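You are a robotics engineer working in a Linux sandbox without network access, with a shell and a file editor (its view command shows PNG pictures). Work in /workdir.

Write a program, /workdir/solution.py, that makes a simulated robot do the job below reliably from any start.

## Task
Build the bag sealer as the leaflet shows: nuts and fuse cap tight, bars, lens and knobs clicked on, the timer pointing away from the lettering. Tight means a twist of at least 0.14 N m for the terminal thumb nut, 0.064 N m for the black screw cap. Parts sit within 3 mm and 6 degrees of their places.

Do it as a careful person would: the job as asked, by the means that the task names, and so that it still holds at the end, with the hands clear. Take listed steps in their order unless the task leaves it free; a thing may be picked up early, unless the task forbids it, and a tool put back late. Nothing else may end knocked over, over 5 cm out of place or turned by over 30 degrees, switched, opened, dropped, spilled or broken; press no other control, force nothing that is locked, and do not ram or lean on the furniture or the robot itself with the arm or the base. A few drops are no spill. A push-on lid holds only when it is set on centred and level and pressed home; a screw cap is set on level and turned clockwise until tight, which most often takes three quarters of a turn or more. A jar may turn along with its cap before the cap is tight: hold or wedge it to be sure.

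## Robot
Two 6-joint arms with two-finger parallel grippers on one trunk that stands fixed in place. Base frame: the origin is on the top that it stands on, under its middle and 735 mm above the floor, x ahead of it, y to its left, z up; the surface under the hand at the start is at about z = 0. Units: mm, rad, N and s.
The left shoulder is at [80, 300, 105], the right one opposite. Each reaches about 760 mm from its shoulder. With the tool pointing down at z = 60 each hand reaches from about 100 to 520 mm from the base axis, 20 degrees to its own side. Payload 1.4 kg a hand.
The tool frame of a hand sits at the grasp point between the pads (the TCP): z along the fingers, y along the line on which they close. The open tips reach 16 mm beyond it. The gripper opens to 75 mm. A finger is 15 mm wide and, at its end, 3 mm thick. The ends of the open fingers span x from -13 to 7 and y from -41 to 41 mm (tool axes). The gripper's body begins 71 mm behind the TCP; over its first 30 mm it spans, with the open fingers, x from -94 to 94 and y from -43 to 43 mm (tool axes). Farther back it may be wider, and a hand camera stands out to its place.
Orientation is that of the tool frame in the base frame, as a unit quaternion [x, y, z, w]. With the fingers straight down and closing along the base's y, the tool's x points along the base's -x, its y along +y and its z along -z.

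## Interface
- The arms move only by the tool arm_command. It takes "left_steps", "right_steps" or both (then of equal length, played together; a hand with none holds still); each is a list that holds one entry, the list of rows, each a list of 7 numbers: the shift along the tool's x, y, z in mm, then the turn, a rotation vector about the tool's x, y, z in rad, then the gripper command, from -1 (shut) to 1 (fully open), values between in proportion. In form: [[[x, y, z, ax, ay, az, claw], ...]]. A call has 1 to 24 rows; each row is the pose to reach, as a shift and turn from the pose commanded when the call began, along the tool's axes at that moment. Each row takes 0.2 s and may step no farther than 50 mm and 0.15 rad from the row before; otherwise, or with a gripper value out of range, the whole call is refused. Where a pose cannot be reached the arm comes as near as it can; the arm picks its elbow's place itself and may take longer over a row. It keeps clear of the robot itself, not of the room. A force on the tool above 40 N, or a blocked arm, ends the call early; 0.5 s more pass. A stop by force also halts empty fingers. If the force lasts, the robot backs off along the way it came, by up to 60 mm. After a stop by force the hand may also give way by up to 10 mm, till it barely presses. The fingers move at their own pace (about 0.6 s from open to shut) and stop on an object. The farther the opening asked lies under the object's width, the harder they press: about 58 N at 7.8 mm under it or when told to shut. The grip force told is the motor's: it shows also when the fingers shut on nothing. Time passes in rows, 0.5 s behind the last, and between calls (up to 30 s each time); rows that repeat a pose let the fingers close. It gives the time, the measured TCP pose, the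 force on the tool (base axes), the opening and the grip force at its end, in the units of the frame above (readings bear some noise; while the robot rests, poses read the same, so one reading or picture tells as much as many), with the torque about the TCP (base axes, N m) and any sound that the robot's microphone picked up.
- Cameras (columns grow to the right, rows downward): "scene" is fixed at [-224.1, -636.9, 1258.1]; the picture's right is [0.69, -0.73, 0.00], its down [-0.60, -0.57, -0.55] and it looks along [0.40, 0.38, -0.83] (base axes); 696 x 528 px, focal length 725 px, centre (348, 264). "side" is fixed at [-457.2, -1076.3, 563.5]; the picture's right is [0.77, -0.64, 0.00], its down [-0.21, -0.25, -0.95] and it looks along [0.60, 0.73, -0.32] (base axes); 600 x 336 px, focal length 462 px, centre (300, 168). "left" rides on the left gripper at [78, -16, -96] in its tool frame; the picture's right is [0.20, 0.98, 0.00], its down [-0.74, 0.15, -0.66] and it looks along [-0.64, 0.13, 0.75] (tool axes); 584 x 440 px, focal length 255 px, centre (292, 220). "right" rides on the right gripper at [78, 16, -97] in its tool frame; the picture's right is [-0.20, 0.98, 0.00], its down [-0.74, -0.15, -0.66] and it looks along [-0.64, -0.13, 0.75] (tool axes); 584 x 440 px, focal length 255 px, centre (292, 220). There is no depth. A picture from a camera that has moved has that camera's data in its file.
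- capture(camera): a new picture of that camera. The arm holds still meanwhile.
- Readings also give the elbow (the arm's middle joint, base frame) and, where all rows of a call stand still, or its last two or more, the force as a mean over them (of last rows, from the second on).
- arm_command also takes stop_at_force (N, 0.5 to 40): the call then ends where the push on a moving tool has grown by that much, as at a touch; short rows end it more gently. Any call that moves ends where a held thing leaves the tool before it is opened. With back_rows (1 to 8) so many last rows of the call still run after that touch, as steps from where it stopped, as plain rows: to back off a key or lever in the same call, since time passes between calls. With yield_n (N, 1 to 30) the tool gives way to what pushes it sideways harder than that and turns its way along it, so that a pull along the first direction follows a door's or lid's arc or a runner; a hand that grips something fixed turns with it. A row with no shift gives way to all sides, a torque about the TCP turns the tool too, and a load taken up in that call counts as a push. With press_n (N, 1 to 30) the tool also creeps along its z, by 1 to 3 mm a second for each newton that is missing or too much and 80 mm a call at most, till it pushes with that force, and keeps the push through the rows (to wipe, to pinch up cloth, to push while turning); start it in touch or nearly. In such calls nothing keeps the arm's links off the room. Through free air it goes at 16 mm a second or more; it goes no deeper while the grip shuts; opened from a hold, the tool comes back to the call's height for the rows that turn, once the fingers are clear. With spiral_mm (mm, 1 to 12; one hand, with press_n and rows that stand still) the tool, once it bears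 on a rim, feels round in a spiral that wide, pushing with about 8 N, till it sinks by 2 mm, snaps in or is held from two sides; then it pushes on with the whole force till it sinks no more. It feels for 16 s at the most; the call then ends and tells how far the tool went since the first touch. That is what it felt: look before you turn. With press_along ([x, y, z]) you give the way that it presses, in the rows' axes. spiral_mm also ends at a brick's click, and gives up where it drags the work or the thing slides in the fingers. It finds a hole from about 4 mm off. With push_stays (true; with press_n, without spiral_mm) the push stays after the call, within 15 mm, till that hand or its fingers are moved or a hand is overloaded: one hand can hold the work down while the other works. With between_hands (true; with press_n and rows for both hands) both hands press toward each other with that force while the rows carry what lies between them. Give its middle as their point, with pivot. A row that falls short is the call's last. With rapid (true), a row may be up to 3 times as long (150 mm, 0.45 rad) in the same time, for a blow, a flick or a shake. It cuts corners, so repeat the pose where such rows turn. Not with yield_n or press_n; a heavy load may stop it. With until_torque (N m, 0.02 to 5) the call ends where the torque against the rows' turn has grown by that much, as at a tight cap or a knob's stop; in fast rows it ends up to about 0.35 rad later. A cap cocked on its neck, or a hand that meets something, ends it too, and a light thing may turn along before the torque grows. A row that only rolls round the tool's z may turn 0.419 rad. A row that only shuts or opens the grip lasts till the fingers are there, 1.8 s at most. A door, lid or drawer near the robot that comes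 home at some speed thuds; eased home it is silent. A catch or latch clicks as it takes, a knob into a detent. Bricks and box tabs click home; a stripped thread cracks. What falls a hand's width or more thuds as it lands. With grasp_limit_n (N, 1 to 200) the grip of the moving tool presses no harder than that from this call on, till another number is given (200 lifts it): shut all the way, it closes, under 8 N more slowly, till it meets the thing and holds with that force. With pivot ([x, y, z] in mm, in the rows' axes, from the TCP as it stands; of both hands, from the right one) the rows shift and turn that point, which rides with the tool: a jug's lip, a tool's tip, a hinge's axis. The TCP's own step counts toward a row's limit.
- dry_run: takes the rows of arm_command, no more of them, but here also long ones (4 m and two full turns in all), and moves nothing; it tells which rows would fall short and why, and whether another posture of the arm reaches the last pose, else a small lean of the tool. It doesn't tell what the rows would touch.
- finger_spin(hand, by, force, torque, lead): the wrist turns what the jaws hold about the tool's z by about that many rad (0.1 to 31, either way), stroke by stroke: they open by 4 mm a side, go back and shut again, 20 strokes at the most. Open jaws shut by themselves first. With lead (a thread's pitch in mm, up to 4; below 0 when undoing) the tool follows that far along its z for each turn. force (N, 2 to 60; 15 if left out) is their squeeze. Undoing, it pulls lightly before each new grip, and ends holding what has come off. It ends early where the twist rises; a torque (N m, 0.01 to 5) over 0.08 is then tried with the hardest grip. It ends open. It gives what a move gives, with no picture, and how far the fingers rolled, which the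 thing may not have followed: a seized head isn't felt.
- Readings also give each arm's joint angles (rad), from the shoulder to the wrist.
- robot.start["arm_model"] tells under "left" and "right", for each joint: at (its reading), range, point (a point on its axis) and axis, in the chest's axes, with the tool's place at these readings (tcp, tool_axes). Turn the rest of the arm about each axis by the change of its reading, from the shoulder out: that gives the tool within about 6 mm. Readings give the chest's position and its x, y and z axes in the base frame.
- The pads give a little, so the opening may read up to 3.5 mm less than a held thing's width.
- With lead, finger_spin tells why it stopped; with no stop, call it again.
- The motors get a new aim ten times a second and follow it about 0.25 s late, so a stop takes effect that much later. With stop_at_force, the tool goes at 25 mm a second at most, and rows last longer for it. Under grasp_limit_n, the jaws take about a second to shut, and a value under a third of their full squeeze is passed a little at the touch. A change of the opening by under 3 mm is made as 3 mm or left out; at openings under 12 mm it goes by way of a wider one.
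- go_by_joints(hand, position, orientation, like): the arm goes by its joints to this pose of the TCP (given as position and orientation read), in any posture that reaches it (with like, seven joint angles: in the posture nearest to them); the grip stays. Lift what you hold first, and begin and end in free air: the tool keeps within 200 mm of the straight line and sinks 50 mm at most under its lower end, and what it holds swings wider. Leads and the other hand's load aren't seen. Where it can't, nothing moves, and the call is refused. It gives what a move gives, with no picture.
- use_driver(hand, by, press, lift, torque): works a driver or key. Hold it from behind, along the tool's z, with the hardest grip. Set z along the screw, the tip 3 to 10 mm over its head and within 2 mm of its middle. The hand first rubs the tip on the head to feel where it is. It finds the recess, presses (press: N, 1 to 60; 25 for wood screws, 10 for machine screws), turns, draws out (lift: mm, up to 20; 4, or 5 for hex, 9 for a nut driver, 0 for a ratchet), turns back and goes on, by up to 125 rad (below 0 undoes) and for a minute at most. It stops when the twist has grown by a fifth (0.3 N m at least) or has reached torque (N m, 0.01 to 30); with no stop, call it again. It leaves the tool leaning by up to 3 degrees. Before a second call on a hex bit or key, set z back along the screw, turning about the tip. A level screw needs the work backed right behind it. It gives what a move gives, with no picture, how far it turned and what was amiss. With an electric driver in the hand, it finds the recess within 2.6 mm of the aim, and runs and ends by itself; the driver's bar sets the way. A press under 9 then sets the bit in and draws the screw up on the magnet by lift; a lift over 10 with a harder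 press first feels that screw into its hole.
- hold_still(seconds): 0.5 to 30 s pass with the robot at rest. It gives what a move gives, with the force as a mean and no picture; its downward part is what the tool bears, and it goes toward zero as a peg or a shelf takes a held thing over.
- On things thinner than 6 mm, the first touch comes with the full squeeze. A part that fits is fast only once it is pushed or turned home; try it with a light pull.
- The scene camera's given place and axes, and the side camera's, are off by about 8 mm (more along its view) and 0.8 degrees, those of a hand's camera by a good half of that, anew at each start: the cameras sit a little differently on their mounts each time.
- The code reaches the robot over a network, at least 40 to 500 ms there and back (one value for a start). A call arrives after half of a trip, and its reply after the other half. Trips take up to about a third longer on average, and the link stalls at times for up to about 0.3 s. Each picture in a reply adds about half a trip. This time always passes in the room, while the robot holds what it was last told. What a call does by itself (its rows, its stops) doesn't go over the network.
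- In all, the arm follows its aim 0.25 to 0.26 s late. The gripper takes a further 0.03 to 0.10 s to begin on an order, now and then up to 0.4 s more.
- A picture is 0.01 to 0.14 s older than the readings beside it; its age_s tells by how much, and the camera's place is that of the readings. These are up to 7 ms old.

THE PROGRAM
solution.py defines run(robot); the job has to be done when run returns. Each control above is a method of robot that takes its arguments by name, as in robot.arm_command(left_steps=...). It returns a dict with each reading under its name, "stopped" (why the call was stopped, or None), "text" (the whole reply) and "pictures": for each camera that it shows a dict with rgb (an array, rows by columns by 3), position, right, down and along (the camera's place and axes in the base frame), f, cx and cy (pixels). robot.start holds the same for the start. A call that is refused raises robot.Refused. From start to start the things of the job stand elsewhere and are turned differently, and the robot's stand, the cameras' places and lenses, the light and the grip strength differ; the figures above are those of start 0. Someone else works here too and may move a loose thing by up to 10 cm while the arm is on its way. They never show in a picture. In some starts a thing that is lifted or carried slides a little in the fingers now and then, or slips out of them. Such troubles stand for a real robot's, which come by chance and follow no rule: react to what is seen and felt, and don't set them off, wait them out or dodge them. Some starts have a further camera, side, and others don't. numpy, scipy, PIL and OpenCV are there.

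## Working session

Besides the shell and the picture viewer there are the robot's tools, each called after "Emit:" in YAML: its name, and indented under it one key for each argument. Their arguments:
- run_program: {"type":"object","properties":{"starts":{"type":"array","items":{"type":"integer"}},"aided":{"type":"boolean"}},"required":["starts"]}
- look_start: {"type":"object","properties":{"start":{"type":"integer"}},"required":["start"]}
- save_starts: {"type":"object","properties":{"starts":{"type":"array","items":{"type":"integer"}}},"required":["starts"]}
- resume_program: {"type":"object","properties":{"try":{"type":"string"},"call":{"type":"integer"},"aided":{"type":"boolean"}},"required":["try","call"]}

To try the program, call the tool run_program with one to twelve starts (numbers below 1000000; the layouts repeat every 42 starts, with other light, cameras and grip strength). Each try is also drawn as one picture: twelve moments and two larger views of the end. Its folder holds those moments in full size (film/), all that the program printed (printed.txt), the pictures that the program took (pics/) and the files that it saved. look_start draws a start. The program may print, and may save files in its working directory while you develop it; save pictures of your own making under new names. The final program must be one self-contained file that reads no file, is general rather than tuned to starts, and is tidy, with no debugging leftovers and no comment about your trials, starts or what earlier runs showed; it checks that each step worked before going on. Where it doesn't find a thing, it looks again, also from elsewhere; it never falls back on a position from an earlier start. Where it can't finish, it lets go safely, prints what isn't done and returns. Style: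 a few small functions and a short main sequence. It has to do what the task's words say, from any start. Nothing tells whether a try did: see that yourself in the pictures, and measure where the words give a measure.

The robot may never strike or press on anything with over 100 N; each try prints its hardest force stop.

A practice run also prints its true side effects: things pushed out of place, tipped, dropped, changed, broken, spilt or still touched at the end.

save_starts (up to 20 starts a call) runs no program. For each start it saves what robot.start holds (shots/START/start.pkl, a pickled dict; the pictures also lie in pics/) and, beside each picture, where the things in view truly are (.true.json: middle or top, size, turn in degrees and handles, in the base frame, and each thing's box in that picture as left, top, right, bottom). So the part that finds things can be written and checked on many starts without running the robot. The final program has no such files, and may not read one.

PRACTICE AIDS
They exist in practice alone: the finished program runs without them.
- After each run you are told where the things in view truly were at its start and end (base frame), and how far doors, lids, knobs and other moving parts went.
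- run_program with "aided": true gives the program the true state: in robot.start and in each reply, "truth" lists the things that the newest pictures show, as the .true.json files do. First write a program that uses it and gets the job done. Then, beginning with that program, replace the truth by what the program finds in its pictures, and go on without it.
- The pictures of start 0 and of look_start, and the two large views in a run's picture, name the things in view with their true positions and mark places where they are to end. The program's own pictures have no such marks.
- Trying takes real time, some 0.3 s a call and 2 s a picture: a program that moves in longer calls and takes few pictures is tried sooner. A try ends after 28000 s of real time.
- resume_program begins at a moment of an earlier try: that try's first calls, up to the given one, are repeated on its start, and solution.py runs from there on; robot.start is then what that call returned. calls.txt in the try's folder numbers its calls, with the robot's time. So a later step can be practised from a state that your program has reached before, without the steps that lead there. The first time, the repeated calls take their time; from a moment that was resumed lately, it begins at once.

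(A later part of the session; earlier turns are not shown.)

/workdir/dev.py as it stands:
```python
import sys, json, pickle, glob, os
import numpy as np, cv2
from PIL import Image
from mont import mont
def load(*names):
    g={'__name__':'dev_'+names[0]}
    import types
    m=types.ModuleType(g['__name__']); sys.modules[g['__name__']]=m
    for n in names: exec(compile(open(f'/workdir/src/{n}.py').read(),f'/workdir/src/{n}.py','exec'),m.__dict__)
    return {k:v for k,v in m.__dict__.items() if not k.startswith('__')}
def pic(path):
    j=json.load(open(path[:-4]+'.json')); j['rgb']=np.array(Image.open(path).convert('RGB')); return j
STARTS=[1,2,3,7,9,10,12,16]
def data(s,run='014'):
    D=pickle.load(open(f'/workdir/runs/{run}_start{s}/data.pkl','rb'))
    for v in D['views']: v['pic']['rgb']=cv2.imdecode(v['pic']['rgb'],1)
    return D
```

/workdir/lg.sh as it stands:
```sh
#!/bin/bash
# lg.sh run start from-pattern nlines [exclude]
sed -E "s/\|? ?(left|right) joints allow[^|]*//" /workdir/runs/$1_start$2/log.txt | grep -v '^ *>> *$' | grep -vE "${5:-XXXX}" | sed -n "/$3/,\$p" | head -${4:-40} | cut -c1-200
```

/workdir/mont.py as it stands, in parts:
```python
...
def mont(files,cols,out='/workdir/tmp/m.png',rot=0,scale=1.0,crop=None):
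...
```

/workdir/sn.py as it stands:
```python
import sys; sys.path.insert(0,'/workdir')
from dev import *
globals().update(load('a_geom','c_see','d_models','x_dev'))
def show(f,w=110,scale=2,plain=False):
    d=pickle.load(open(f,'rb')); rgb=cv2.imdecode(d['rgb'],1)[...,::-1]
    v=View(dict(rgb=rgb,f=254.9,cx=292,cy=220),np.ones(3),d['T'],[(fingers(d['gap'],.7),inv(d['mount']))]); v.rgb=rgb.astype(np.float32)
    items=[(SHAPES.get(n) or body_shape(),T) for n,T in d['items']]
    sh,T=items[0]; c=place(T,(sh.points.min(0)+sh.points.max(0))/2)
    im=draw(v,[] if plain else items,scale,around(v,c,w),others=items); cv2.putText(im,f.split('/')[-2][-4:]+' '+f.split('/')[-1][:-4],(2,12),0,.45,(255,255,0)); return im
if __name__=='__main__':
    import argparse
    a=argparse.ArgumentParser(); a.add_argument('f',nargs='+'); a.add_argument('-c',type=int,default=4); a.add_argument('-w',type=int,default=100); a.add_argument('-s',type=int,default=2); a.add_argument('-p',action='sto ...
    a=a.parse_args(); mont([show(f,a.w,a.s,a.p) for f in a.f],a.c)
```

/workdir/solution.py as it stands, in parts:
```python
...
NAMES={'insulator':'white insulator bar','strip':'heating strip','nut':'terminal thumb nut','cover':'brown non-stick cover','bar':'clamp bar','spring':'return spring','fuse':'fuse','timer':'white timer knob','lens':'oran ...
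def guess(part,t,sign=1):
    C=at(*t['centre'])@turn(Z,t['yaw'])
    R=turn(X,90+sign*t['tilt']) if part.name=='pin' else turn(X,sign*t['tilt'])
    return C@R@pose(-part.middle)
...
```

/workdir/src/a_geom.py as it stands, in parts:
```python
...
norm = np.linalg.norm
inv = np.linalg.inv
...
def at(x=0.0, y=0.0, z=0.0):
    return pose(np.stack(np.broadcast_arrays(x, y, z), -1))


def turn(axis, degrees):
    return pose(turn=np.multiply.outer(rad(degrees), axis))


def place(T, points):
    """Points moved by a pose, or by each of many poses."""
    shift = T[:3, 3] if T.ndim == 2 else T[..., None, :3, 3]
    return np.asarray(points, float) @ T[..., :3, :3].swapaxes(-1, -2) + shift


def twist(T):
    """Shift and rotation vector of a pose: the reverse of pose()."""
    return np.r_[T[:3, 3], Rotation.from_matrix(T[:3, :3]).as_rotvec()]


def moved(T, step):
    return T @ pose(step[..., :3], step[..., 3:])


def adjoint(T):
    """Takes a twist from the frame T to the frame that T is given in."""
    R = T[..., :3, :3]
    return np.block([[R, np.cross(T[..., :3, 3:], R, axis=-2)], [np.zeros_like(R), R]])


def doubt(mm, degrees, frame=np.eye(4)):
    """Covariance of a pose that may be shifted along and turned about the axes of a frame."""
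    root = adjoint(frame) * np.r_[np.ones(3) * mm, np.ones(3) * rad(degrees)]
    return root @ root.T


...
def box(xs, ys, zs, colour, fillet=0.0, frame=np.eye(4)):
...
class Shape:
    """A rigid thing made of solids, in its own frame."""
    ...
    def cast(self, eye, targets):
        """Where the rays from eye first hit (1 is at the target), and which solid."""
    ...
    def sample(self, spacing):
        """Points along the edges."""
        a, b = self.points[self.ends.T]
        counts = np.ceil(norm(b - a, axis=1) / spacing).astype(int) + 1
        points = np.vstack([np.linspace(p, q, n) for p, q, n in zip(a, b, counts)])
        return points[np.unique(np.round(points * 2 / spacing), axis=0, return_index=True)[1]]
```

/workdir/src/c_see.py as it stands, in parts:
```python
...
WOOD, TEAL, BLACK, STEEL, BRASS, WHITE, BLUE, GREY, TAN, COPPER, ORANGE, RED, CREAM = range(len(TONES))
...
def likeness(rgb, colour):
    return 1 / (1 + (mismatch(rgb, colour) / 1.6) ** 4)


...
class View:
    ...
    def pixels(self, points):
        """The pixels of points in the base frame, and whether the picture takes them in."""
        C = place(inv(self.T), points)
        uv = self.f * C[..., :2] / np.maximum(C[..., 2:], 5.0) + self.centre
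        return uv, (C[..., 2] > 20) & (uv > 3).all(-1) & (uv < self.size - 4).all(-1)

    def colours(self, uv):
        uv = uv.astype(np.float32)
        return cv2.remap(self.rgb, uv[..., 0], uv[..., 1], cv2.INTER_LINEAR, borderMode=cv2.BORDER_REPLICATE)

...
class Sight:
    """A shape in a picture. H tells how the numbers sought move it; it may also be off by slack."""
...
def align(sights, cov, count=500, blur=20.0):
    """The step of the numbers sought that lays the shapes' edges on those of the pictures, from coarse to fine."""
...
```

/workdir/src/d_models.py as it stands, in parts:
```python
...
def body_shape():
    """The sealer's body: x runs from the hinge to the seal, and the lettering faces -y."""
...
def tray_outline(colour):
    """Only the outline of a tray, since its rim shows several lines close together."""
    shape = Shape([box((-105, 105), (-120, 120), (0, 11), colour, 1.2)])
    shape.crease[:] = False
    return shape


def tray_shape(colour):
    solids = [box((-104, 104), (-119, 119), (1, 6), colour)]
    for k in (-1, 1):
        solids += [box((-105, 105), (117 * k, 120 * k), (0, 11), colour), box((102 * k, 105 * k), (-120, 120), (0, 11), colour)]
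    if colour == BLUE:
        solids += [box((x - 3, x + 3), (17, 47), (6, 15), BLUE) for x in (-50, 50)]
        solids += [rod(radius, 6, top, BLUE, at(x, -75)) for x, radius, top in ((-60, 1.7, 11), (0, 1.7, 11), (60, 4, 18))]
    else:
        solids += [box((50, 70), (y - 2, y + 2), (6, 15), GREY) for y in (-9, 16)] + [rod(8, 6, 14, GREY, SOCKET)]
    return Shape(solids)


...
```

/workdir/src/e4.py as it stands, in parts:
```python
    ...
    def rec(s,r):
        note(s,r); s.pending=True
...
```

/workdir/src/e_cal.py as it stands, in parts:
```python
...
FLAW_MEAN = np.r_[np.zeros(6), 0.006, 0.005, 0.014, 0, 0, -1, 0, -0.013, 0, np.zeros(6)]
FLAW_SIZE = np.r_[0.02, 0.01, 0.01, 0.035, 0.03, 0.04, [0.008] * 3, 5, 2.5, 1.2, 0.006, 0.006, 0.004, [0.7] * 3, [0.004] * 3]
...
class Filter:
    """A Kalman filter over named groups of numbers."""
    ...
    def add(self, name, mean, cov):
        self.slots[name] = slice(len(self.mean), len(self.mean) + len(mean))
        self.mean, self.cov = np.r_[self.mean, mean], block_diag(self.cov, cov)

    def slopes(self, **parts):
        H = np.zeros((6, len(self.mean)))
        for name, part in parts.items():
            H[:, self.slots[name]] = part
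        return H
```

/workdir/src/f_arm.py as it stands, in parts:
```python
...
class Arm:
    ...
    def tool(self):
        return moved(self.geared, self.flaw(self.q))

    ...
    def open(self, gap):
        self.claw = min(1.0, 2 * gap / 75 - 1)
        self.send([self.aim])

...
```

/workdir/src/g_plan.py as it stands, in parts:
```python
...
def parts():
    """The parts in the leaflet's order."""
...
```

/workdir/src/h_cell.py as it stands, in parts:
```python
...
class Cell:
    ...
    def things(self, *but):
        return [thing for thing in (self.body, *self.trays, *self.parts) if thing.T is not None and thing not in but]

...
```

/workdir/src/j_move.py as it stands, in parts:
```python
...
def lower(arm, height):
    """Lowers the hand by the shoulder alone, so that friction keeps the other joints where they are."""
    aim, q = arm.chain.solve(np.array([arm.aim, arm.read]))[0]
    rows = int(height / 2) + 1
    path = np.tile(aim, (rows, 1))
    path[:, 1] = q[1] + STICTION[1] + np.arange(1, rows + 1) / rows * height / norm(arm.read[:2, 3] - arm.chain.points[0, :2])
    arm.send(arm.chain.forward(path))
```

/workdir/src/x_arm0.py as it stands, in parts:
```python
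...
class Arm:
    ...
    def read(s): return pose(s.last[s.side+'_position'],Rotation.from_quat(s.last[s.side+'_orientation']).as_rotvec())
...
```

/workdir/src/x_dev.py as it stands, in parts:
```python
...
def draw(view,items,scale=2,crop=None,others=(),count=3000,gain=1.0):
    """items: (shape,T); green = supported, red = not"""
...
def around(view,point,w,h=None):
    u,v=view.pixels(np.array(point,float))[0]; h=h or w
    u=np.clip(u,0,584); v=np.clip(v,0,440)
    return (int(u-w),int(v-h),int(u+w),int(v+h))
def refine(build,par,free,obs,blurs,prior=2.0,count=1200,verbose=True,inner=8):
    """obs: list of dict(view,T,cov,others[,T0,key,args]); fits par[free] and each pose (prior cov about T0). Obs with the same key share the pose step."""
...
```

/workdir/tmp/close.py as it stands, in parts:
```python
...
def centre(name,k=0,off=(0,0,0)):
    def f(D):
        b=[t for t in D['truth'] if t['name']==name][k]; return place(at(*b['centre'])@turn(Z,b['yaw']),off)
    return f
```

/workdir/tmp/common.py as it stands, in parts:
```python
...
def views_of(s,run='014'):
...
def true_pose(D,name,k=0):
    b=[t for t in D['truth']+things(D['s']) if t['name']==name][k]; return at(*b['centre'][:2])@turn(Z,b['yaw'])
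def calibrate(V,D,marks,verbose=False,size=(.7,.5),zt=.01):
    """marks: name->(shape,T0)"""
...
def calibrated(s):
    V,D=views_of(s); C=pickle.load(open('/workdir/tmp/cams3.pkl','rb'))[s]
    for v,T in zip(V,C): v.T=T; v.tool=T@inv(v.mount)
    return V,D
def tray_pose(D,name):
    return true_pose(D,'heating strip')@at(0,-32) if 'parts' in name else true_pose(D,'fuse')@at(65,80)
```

View /workdir/tmp/m.png

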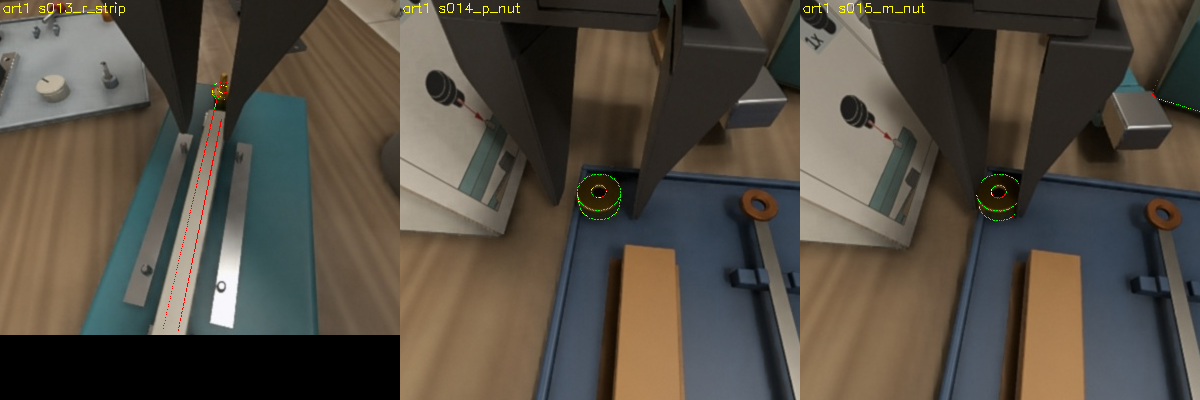

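```bash
cd /workdir
python3 - <<'E'
import pickle,numpy as np
np.set_printoptions(suppress=True,linewidth=200,precision=3)
for s in (1,3,9):
    R=pickle.load(open(f'runs/018_start{s}/rec.pkl','rb')); L=np.array([r[2] for r in R]); T=np.array([r[3] for r in R])/1000
    out=[]
    for j in range(6):
        ok=abs(L[:,j])<.05; A=np.c_[L[ok,j],np.ones(ok.sum())]; c=np.linalg.lstsq(A,T[ok,j],rcond=None)[0]; out.append((c[0],c[1],np.std(A@c-T[ok,j]),L[ok,j].std()*1e3))
    print(s,len(R)); print(np.array(out).T)
E
cat > tmp/cal4.py <<'E'
exec(open('/workdir/tmp/common.py').read())
for s in map(int,sys.argv[1:]):
    V,D=views_of(s); V=[v for v in V if v.tag=='survey']
    marks={'body':(body_shape(),true_pose(D,'sealer body')),'blue':(tray_outline(BLUE),tray_pose(D,'parts')),'grey':(tray_outline(GREY),tray_pose(D,'fit'))}
    K,F=calibrate(V,D,marks,size=(8,2))
    print(s,'%.2f'%F.support,*[(n,(moved(T,K[n])[:2,3]-T[:2,3]).round(1),(K[n][5]*57).round(1)) for n,(sh,T) in marks.items()])
    sd=np.sqrt(np.diag(K.cov)); print('  L',K['left'][:15]/FLAW_SIZE[:15],'\n  R',K['right'][:15]/FLAW_SIZE[:15],sd[K.slots['blue']][:2])
E
python3 tmp/cal4.py 1 3 9 2 7 | sed 's/array//g; s/np.float64//g'
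```

```text
1 136
[[ -6.977 -32.176 -91.716  24.964  -5.697  -2.362]
 [  0.021  -0.211   0.092  -0.008  -0.029   0.013]
 [  0.246   0.673   0.559   0.529   0.106   0.091]
 [  2.102  10.562   8.333   6.901   3.82    5.475]]
3 171
[[-20.658  -0.78  -93.177  46.26   -6.238  -3.474]
 [ -0.008   0.077  -0.159  -0.109   0.     -0.01 ]
 [  0.176   0.39    0.558   0.469   0.09    0.074]
 [  2.295   7.226   5.774   4.722   2.665   4.589]]
9 99
[[ -6.314   5.085 -81.641  49.982  -3.963  -2.598]
 [ -0.048   0.021  -0.1     0.012   0.017   0.006]
 [  0.174   0.455   0.585   0.447   0.087   0.062]
 [  1.869   7.304   7.929   5.851   4.212   7.071]]
1 0.75 ('body', ([-9.3,  0.5]), (0.1)) ('blue', ([-9.4,  4.3]), (0.1)) ('grey', ([-5.9, -0.6]), (0.2))
  L [-0.37  0.95  1.01  1.33 -0.46  0.83  0.32 -0.18  1.22  0.92  1.56 -1.59  0.25 -3.81  0.07] 
  R [ 0.19  1.98  1.2   0.62  0.08  0.97  0.02  0.49 -0.57  0.9  -1.46  0.76  0.06 -4.9   0.04] [2.31 3.66]
3 0.74 ('body', ([1.2, 1.7]), (0.1)) ('blue', ([0.7, 6.9]), (0.1)) ('grey', ([2.2, 0.2]), (0.0))
  L [-0.44  1.06 -0.66 -0.72 -0.11 -0.06  0.43  0.38 -0.07 -1.04  1.06  0.74  1.42 -2.12  0.09] 
  R [-0.83 -0.79  0.73 -0.26 -1.54  1.17  1.04 -0.18 -0.72  0.38 -1.57 -0.4  -1.13 -2.51 -0.17] [2.4  3.83]
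9 0.77 ('body', ([-3. , -0.6]), (0.1)) ('blue', ([-1.1,  1.6]), (0.4)) ('grey', ([-2.6, -2.3]), (-0.3))
  L [-0.07  1.09  0.08  0.07 -0.32 -1.12  0.73  0.54  0.43  0.   -0.06 -0.59  0.6  -3.97  0.01] 
  R [-0.35  1.64  0.72  0.57  0.11 -0.01  0.41  0.28 -1.07  0.59 -0.21  1.11  0.37 -4.21 -0.07] [2.49 3.75]
2 0.75 ('body', ([ 7., -1.]), (0.2)) ('blue', ([ 8.8, -0.5]), (-0.2)) ('grey', ([ 6.6, -2.8]), (-0.3))
  L [ 0.41  0.51  0.01 -1.37  0.73  0.35  0.66 -0.03  0.61 -0.43 -0.46 -0.29 -0.33 -3.43 -0.08] 
  R [-0.52 -0.3   0.34 -1.29 -0.43 -1.99  0.74 -0.35 -0.73 -0.76  0.41 -0.92 -0.64 -2.57 -0.1 ] [2.47 3.33]
7 0.77 ('body', ([-1.1,  0.9]), (-0.1)) ('blue', ([1.1, 2.6]), (0.1)) ('grey', ([ 1.8, -1.3]), (-0.2))
  L [-0.24  1.04  0.89 -0.74 -0.39 -0.29  0.57  0.52 -0.43 -0.37  0.71  0.15  0.32 -4.46  0.05] 
  R [-0.41  2.43  0.17 -0.32 -0.65  0.05 -0.14  0.6  -0.82  0.17 -1.26  1.33 -0.48 -4.8  -0.08] [2.48 3.88]
```

```bash
cd /workdir && cat > tmp/cal5.py <<'E'
exec(open('/workdir/tmp/common.py').read()); globals().update(load('a_geom','b_kin','c_see','d_models','e_cal','f_arm','g_plan','x_truth','x_dev'))
OUT={}
for s in map(int,sys.argv[1:]):
    V,D=views_of(s); marks={'body':(body_shape(),true_pose(D,'sealer body'))}
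    for p in parts():
        if p.name in('insulator','cover','timer','lens','knob','nut','lever'):
            for k,t in enumerate([t for t in things(s) if t['name']==NAMES[p.name]]):
                if t['tilt']==0:
                    T=guess(p,t)
                    if p.name!='lever': T[2,3]=6*(T[2,3]>3)
                    marks[p.name+str(k)]=(p.shape,T)
    K=Filter()
    for side in('left','right'): K.add(side,FLAW_MEAN,np.diag(FLAW_SIZE**2))
    for n in marks: K.add(n,np.zeros(6),doubt((.4,.4,1 if 'lever' in n else .01),(.001,.3 if 'lever' in n else .001,.4)))
    trays=[(tray_shape(BLUE),tray_pose(D,'parts')),(tray_shape(GREY),tray_pose(D,'fit'))]
    C=pickle.load(open('/workdir/tmp/cams3.pkl','rb'))[s]
    for side in('left','right'):
        W=[(v,T) for v,T in zip(V,C) if v.side==side]; S=np.r_[[1]*3,[200]*3]
        A=np.vstack([v.D*S[:,None] for v,T in W]+[np.diag(.5/FLAW_SIZE)]); b=np.concatenate([twist(inv(v.read)@T@inv(v.mount))*S for v,T in W]+[.5*FLAW_MEAN/FLAW_SIZE])
        K.mean[K.slots[side]]=np.linalg.lstsq(A,b,rcond=None)[0]
    def upd(v): v.tool=moved(v.read,v.D@K[v.side]); v.T=v.tool@v.mount
    for blur in (4,2):
        S=[]
        for v in V:
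            upd(v)
            for n,(sh,T0) in marks.items():
                T=moved(T0,K[n])
                if v.pixels(place(T,sh.points))[1].mean()<.3 or (n!='body' and norm(v.T[:3,3]-T[:3,3])>350): continue
                S.append(Sight(v,sh,T,[(a,moved(b,K[m])) for m,(a,b) in marks.items() if m!=n]+trays,K.slopes(**{n:np.eye(6),v.side:-adjoint(inv(T)@v.tool)@v.D}),doubt(.3,.12,inv(T)@v.tool)))
        F=align(S,K.cov,300,blur); K.mean=K.mean+F.step
    for v in V: upd(v)
    print(s,F.support,'cam shift vs old',np.mean([v.T[:3,3]-T[:3,3] for v,T in zip(V,C) if v.side=='left'],0),np.mean([v.T[:3,3]-T[:3,3] for v,T in zip(V,C) if v.side=='right'],0))
    OUT[s]=[v.T for v in V]
    for col,T in zip((BLUE,GREY),[t[1] for t in trays]):
        def build(p):
            sh=Shape([box((-p['a'],p['a']),(-p['b'],p['b']),(p['z0'],p['h']),col,1.2)]); sh.crease[:]=False; return sh
        obs=[dict(view=v,T=T.copy(),cov=doubt((1,1,.001),(.001,.001,.5)),key='t',others=[(a,moved(b,K[m])) for m,(a,b) in marks.items()]) for v in V if v.pixels(place(T,tray_outline(col).points))[1].mean()>.2]
        refine(build,dict(a=105,b=120,h=11,z0=0),['a','b','h','z0'],obs,(3,1.5,1,1),count=400)
pickle.dump(OUT,open('/workdir/tmp/cams4_%s.pkl'%sys.argv[1],'wb'))
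E
(python3 tmp/cal5.py 1 3 > tmp/o1.txt &  python3 tmp/cal5.py 9 2 > tmp/o2.txt; wait); cat tmp/o1.txt tmp/o2.txt
```

```text
1 0.6864355718439716 cam shift vs old [ 7.98 -4.01  0.45] [ 2.12 -1.63 -0.03]
support 0.73 rms 0.58 n 45
a=105.33 b=120.07 h=9.56 z0=9.24
support 0.76 rms 0.55 n 54
a=105.26 b=120.33 h=10.46 z0=8.03
3 0.684986113467496 cam shift vs old [ 2.04 -3.49  0.44] [-2.73 -1.68 -0.15]
support 0.75 rms 0.59 n 42
a=105.43 b=120.08 h=9.06 z0=8.40
support 0.78 rms 0.46 n 52
a=105.12 b=120.12 h=10.62 z0=8.17
9 0.6899793471914359 cam shift vs old [ 3.6  -1.81  0.42] [3.52 1.24 0.58]
support 0.76 rms 0.52 n 41
a=105.03 b=119.52 h=9.69 z0=8.17
support 0.76 rms 0.60 n 57
a=105.16 b=120.09 h=10.90 z0=1.41
2 0.7077297180123369 cam shift vs old [-4.84 -0.17  0.46] [-2.93  1.29 -0.23]
support 0.78 rms 0.47 n 51
a=105.16 b=119.93 h=9.83 z0=0.40
support 0.76 rms 0.56 n 48
a=105.20 b=120.19 h=10.47 z0=0.21
```

```bash
cd /workdir && cat > tmp/trayview.py <<'E'
exec(open('/workdir/tmp/common.py').read())
ims=[]
for s,f in ((3,'1'),(9,'9')):
    V,D=views_of(s); C=pickle.load(open(f'/workdir/tmp/cams4_{f}.pkl','rb'))[s]
    for v,T in zip(V,C): v.T=T
    for col,n in ((BLUE,'parts'),(GREY,'fit')):
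        T=tray_pose(D,n); best=[]
        for c in ((105,120),(105,-120),(-105,120),(-105,-120)):
            p=place(T,[*c,5])
            for v in V:
                uv,ok=v.pixels(p)
                if ok and v.cast([],p[None])[0][0]>0 and (uv>25).all() and uv[0]<560: best.append((norm(v.T[:3,3]-p),c,v,p))
        best.sort(key=lambda b:b[0]); used=[]
        for d,c,v,p in best:
            if c in used: continue
            used.append(c)
            if len(used)>3: break
            ims.append(draw(v,[(tray_outline(col),T)],5,around(v,p,32,28),count=700,gain=1.5))
mont(ims,4)
E
python3 tmp/trayview.py
```

```text
(no output)
```

View /workdir/tmp/m.png

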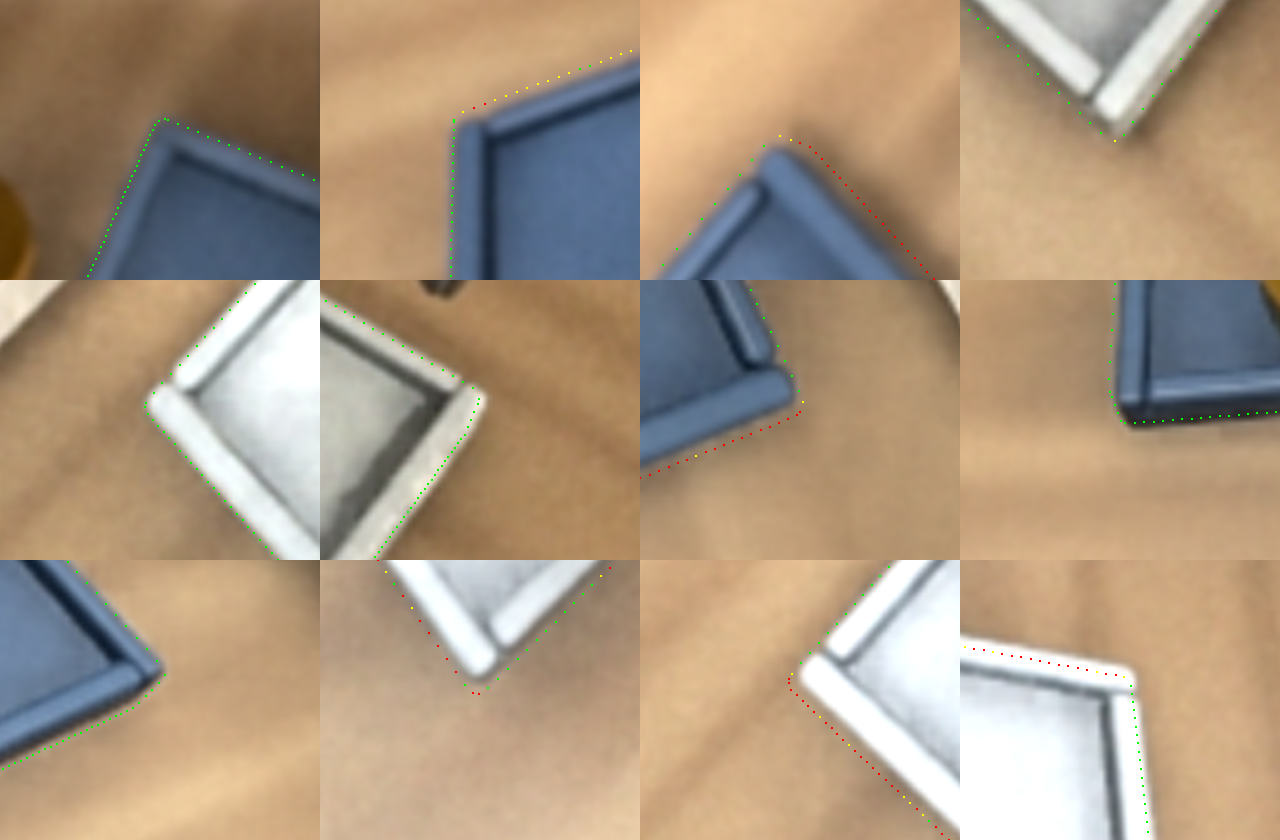

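```bash
cd /workdir && cat > tmp/cal4.py <<'E'
exec(open('/workdir/tmp/common.py').read())
C4={**pickle.load(open('/workdir/tmp/cams4_1.pkl','rb')),**pickle.load(open('/workdir/tmp/cams4_9.pkl','rb'))}
def outl(col,h,z0=0):
    sh=Shape([box((-105.1,105.1),(-120,120),(z0,h),col,1.2)]); sh.crease[:]=False; return sh
for s in map(int,sys.argv[1:]):
    VV,D=views_of(s); V=[v for v in VV if v.tag=='survey']
    for hb,hg in ((11,11),(10,10),(9.6,10.5)):
        marks={'body':(body_shape(),true_pose(D,'sealer body')),'blue':(outl(BLUE,hb),tray_pose(D,'parts')),'grey':(outl(GREY,hg),tray_pose(D,'fit'))}
        K,F=calibrate(V,D,marks,size=(8,2)); d={n:moved(T,K[n])[:2,3]-T[:2,3] for n,(sh,T) in marks.items()}
        e={(side,b):np.array([moved(v.read,v.D@K[side])[:3,3]-(T@inv(v.mount))[:3,3] for v,T in zip(VV,C4[s]) if v.side==side and v.tag!='survey' and (v.tag=='body')==b]) for side in('left','right') for b in(0,1)}
        print(s,hb,'%.3f'%F.support,'blue',d['blue']-d['body'],'grey',d['grey']-d['body'],'dz',*['%.1f/%.1f'%(x[:,2].mean(),x[:,2].std()) for x in e.values()],'dxy pick',e['left',0][:,:2].mean(0)-d['blue'],e['right',0][:,:2].mean(0)-d['grey'])
E
(python3 tmp/cal4.py 1 3 > tmp/o1.txt &  python3 tmp/cal4.py 9 2 > tmp/o2.txt; wait); cat tmp/o1.txt tmp/o2.txt
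```

```text
1 11 0.748 blue [-0.68  3.29] grey [ 3.76 -1.14] dz 0.5/0.4 -0.3/0.4 0.1/0.5 0.2/0.3 dxy pick [-1.03 -2.04] [-2.95  0.76]
1 10 0.748 blue [-0.27  3.72] grey [ 3.42 -0.93] dz -0.1/0.2 -0.5/0.2 -0.7/0.6 -0.0/0.3 dxy pick [-1.01 -2.48] [-2.68  0.7 ]
1 9.6 0.748 blue [-0.3   3.67] grey [ 3.54 -1.09] dz -0.4/0.1 -0.6/0.2 -0.3/0.5 0.1/0.2 dxy pick [-1.03 -2.38] [-2.81  0.76]
3 11 0.742 blue [-0.8   5.01] grey [ 1.08 -1.62] dz 0.5/1.5 -0.8/1.0 0.1/0.3 0.3/0.0 dxy pick [-0.97 -2.45] [-1.21  0.38]
3 10 0.743 blue [-0.61  5.  ] grey [ 0.89 -1.21] dz -0.0/1.4 -1.1/0.9 -0.6/0.4 -0.0/0.1 dxy pick [-0.83 -2.67] [-0.9   0.28]
3 9.6 0.743 blue [-0.65  4.67] grey [ 1.09 -1.31] dz -0.3/1.2 -1.1/0.8 -0.2/0.4 0.3/0.1 dxy pick [-0.76 -2.51] [-1.05  0.33]
9 11 0.771 blue [2.04 2.28] grey [ 0.4 -1.9] dz 0.2/0.4 -0.0/0.2 -0.2/0.6 0.5/0.1 dxy pick [-1.87 -1.42] [-3.43  0.78]
9 10 0.773 blue [1.72 1.9 ] grey [ 0.41 -1.48] dz -0.5/0.3 -0.3/0.2 -0.9/0.7 0.2/0.1 dxy pick [-1.6  -1.23] [-3.15  0.72]
9 9.6 0.772 blue [1.77 1.74] grey [ 0.4  -1.74] dz -0.8/0.3 -0.3/0.2 -0.5/0.6 0.3/0.1 dxy pick [-1.57 -1.14] [-3.26  0.78]
2 11 0.747 blue [1.83 0.67] grey [-0.27 -1.92] dz 0.2/0.4 -0.2/0.1 0.2/0.2 0.3/0.4 dxy pick [-0.78 -0.94] [-0.47  0.73]
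2 10 0.748 blue [1.81 0.11] grey [-0.58 -1.64] dz -0.5/0.3 -0.3/0.1 -0.5/0.3 0.1/0.3 dxy pick [-0.46 -0.83] [-0.2   0.76]
2 9.6 0.748 blue [1.61 0.06] grey [-0.39 -1.77] dz -0.8/0.4 -0.4/0.1 -0.2/0.3 0.1/0.4 dxy pick [-0.37 -0.77] [-0.31  0.83]
```

```bash
cd /workdir && sed -i 's/box((-105, 105), (-120, 120), (0, 11), colour, 1.2)/box((-105, 105), (-120, 120), (0, 10.3), colour, 1.2)/; s/(117 \* k, 120 \* k), (0, 11), colour), box((102 \* k, 105 \* k), (-120, 120), (0, 11), colour)/(116 * k, 120 * k), (0, 10.3), colour), box((101 * k, 105 * k), (-120, 120), (0, 10.3), colour)/' src/d_models.py && cat > tmp/det0.py <<'E'
exec(open('/workdir/tmp/common.py').read())
import time
ims=[]
for s in map(int,sys.argv[1:]):
    V,D=calibrated(s); V=[v for v in V if v.tag=='survey']; M=pickle.load(open('/workdir/tmp/marks3.pkl','rb'))[s]
    t0=time.time()
    gx,gy=np.meshgrid(np.arange(600,50,-2.),np.arange(620,-560,-2.),indexing='ij')
    cols=[WOOD,BLUE,GREY,BLACK,BRASS,CREAM,RED,ORANGE,STEEL]
    S=np.zeros(gx.shape+(len(cols)+4,)); N=np.zeros(gx.shape)+1e-3
    P=np.stack([gx,gy,0*gx+13],-1)
    for v in V:
        u,w=np.meshgrid(np.arange(0,584,4.),np.arange(0,440,4.)); rays=place(v.T,np.stack([(u-v.centre[0])/v.f,(w-v.centre[1])/v.f,0*u+1],-1).reshape(-1,3)*300)
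        free=v.cast([(body_shape(),M['body'])] if 0 else [],rays)[0]>0; free=cv2.erode(free.reshape(u.shape).astype(np.uint8),np.ones((3,3)))
        uv,ok=v.pixels(P); ok&=norm(P-v.T[:3,3],axis=-1)<420; ok[ok]=free[tuple(np.round(uv[ok]/4).astype(int).T[::-1].clip(0,[[109],[145]]))]>0
        rgb=v.colours(uv)[ok]; L=np.stack([likeness(rgb,c) for c in cols],-1)
        S[ok]+=np.c_[L,rgb/255,1-L[:,:3].max(1)]; N[ok]+=1
    S/=N[...,None]; print(time.time()-t0)
    f=lambda a:(np.clip(a,0,1)*255).astype(np.uint8)
    ims+=[f(S[...,-4:-1]*1.3),f(np.stack([S[...,-1]]*2+[N/12],-1)),f(S[...,[4,5,3]])]
mont(ims,3,scale=.9)
E
python3 tmp/det0.py 1 3 7 12
```

```text
2.400923013687134
2.2796618938446045
2.3174614906311035
2.138773202896118
```

View /workdir/tmp/m.png

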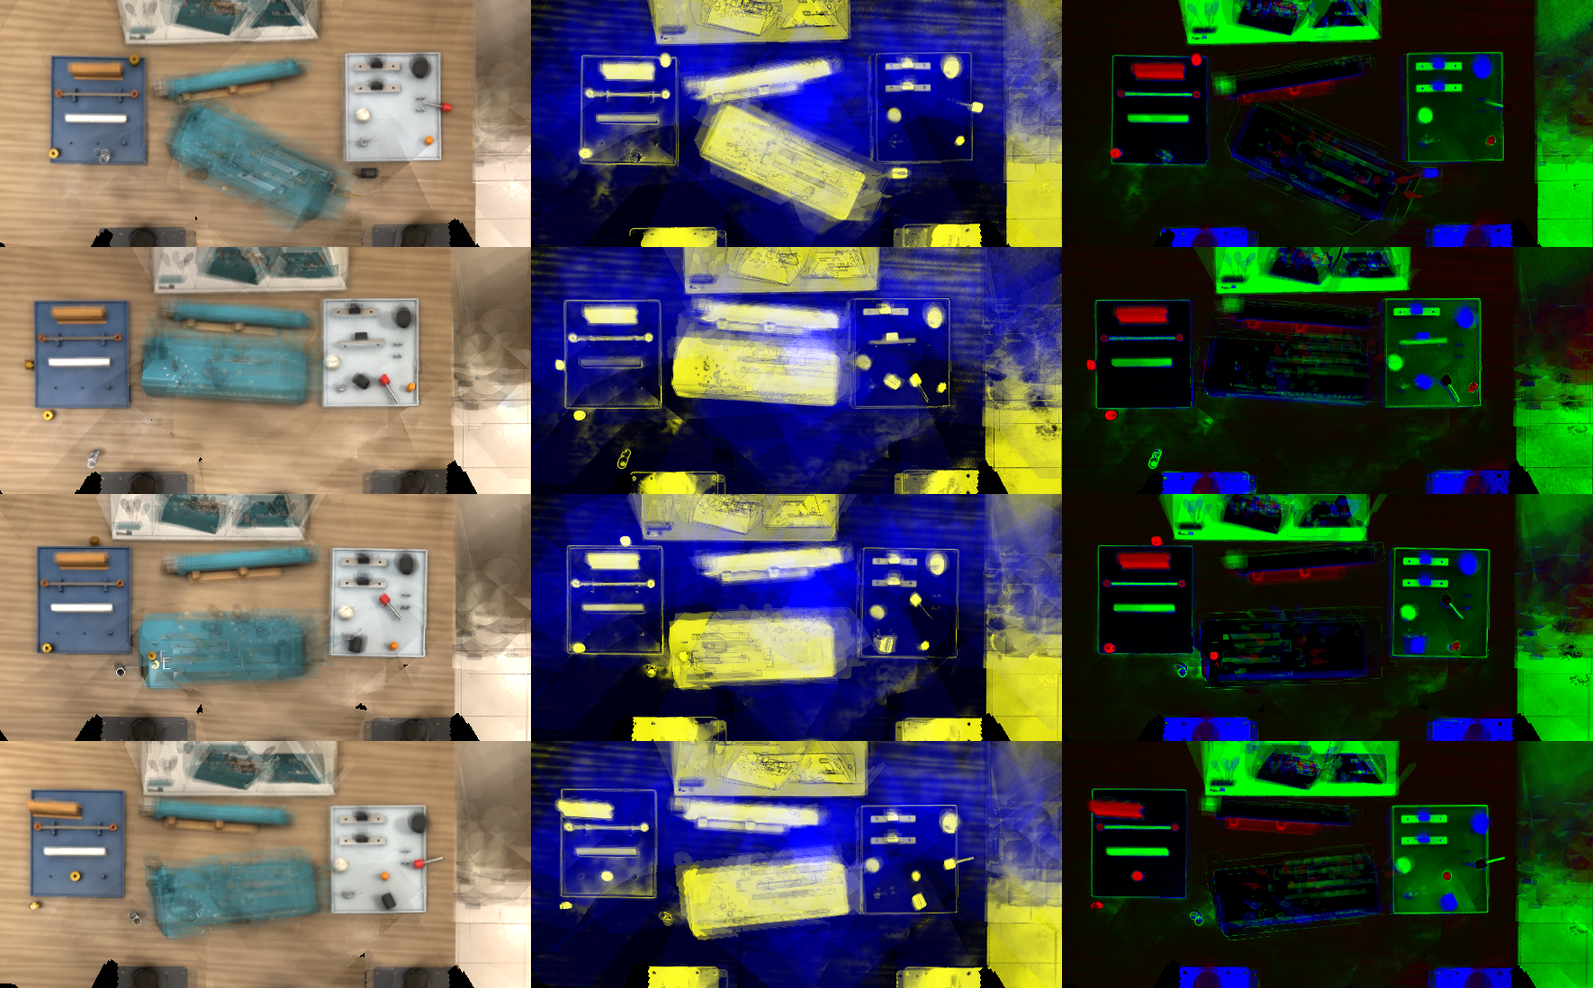

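```bash
cd /workdir && cat > tmp/leaf2.py <<'E'
exec(open('/workdir/tmp/common.py').read())
ims=[]
def build(p):
    sh=Shape([box((0,1.5),(-p['w'],p['w']),(p['z0'],p['h']),WHITE,frame=turn(Y,p['lean']))]); sh.crease[:]=False; return sh
for s,x,y in((1,508,135),(3,506,115),(7,506,165),(12,510,135)):
    V,D=calibrated(s); W=[v for v in V if v.tag=='survey']
    obs=[dict(view=v,T=at(x,y),cov=doubt((15,15,.001),(.001,.001,3)),key='t') for v in W if v.pixels(place(at(x,y),build(dict(w=210,h=100,z0=0,lean=20)).sample(20)))[1].mean()>.2]
    P=refine(build,dict(w=210,h=297,z0=1,lean=20),['w','lean'],obs,(20,12,6,3,1.5,1),prior=15,count=400); print(obs[0]['T'][:3,3],np.degrees(obs[0]['T'][1,0]))
    if s in(1,3):
        for o in obs[:2]: ims.append(cv2.resize(draw(o['view'],[(build(P),o['T'])],1,count=500),(400,300)))
        for v in [v for v in V if v.tag=='sealer arm'][:6:3]: ims.append(cv2.resize(draw(v,[],1),(400,300)))
for s in (1,3,7,12):
    V,D=calibrated(s); t=[t for t in things(s) if t['name']=='black screw cap'][0]
    for v in [v for v in V if v.tag=='black screw cap']: ims.append(cv2.resize(draw(v,[],4,around(v,t['centre'],50,37),gain=2.2),(400,300)))
mont(ims,4)
E
python3 tmp/leaf2.py
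```

```text
support 0.79 rms 0.50 n 18
w=212.46 lean=27.63
[517.71 129.74   0.  ] 1.37775887155513
support 0.67 rms 0.56 n 18
w=206.98 lean=25.97
[510.86  70.3    0.  ] 0.9701807939396024
support 0.76 rms 0.56 n 18
w=212.04 lean=28.05
[507.44 160.04   0.  ] -0.31495301129925873
support 0.70 rms 0.69 n 17
w=211.27 lean=26.62
[487.63  90.51   0.  ] -0.02867889523662296
```

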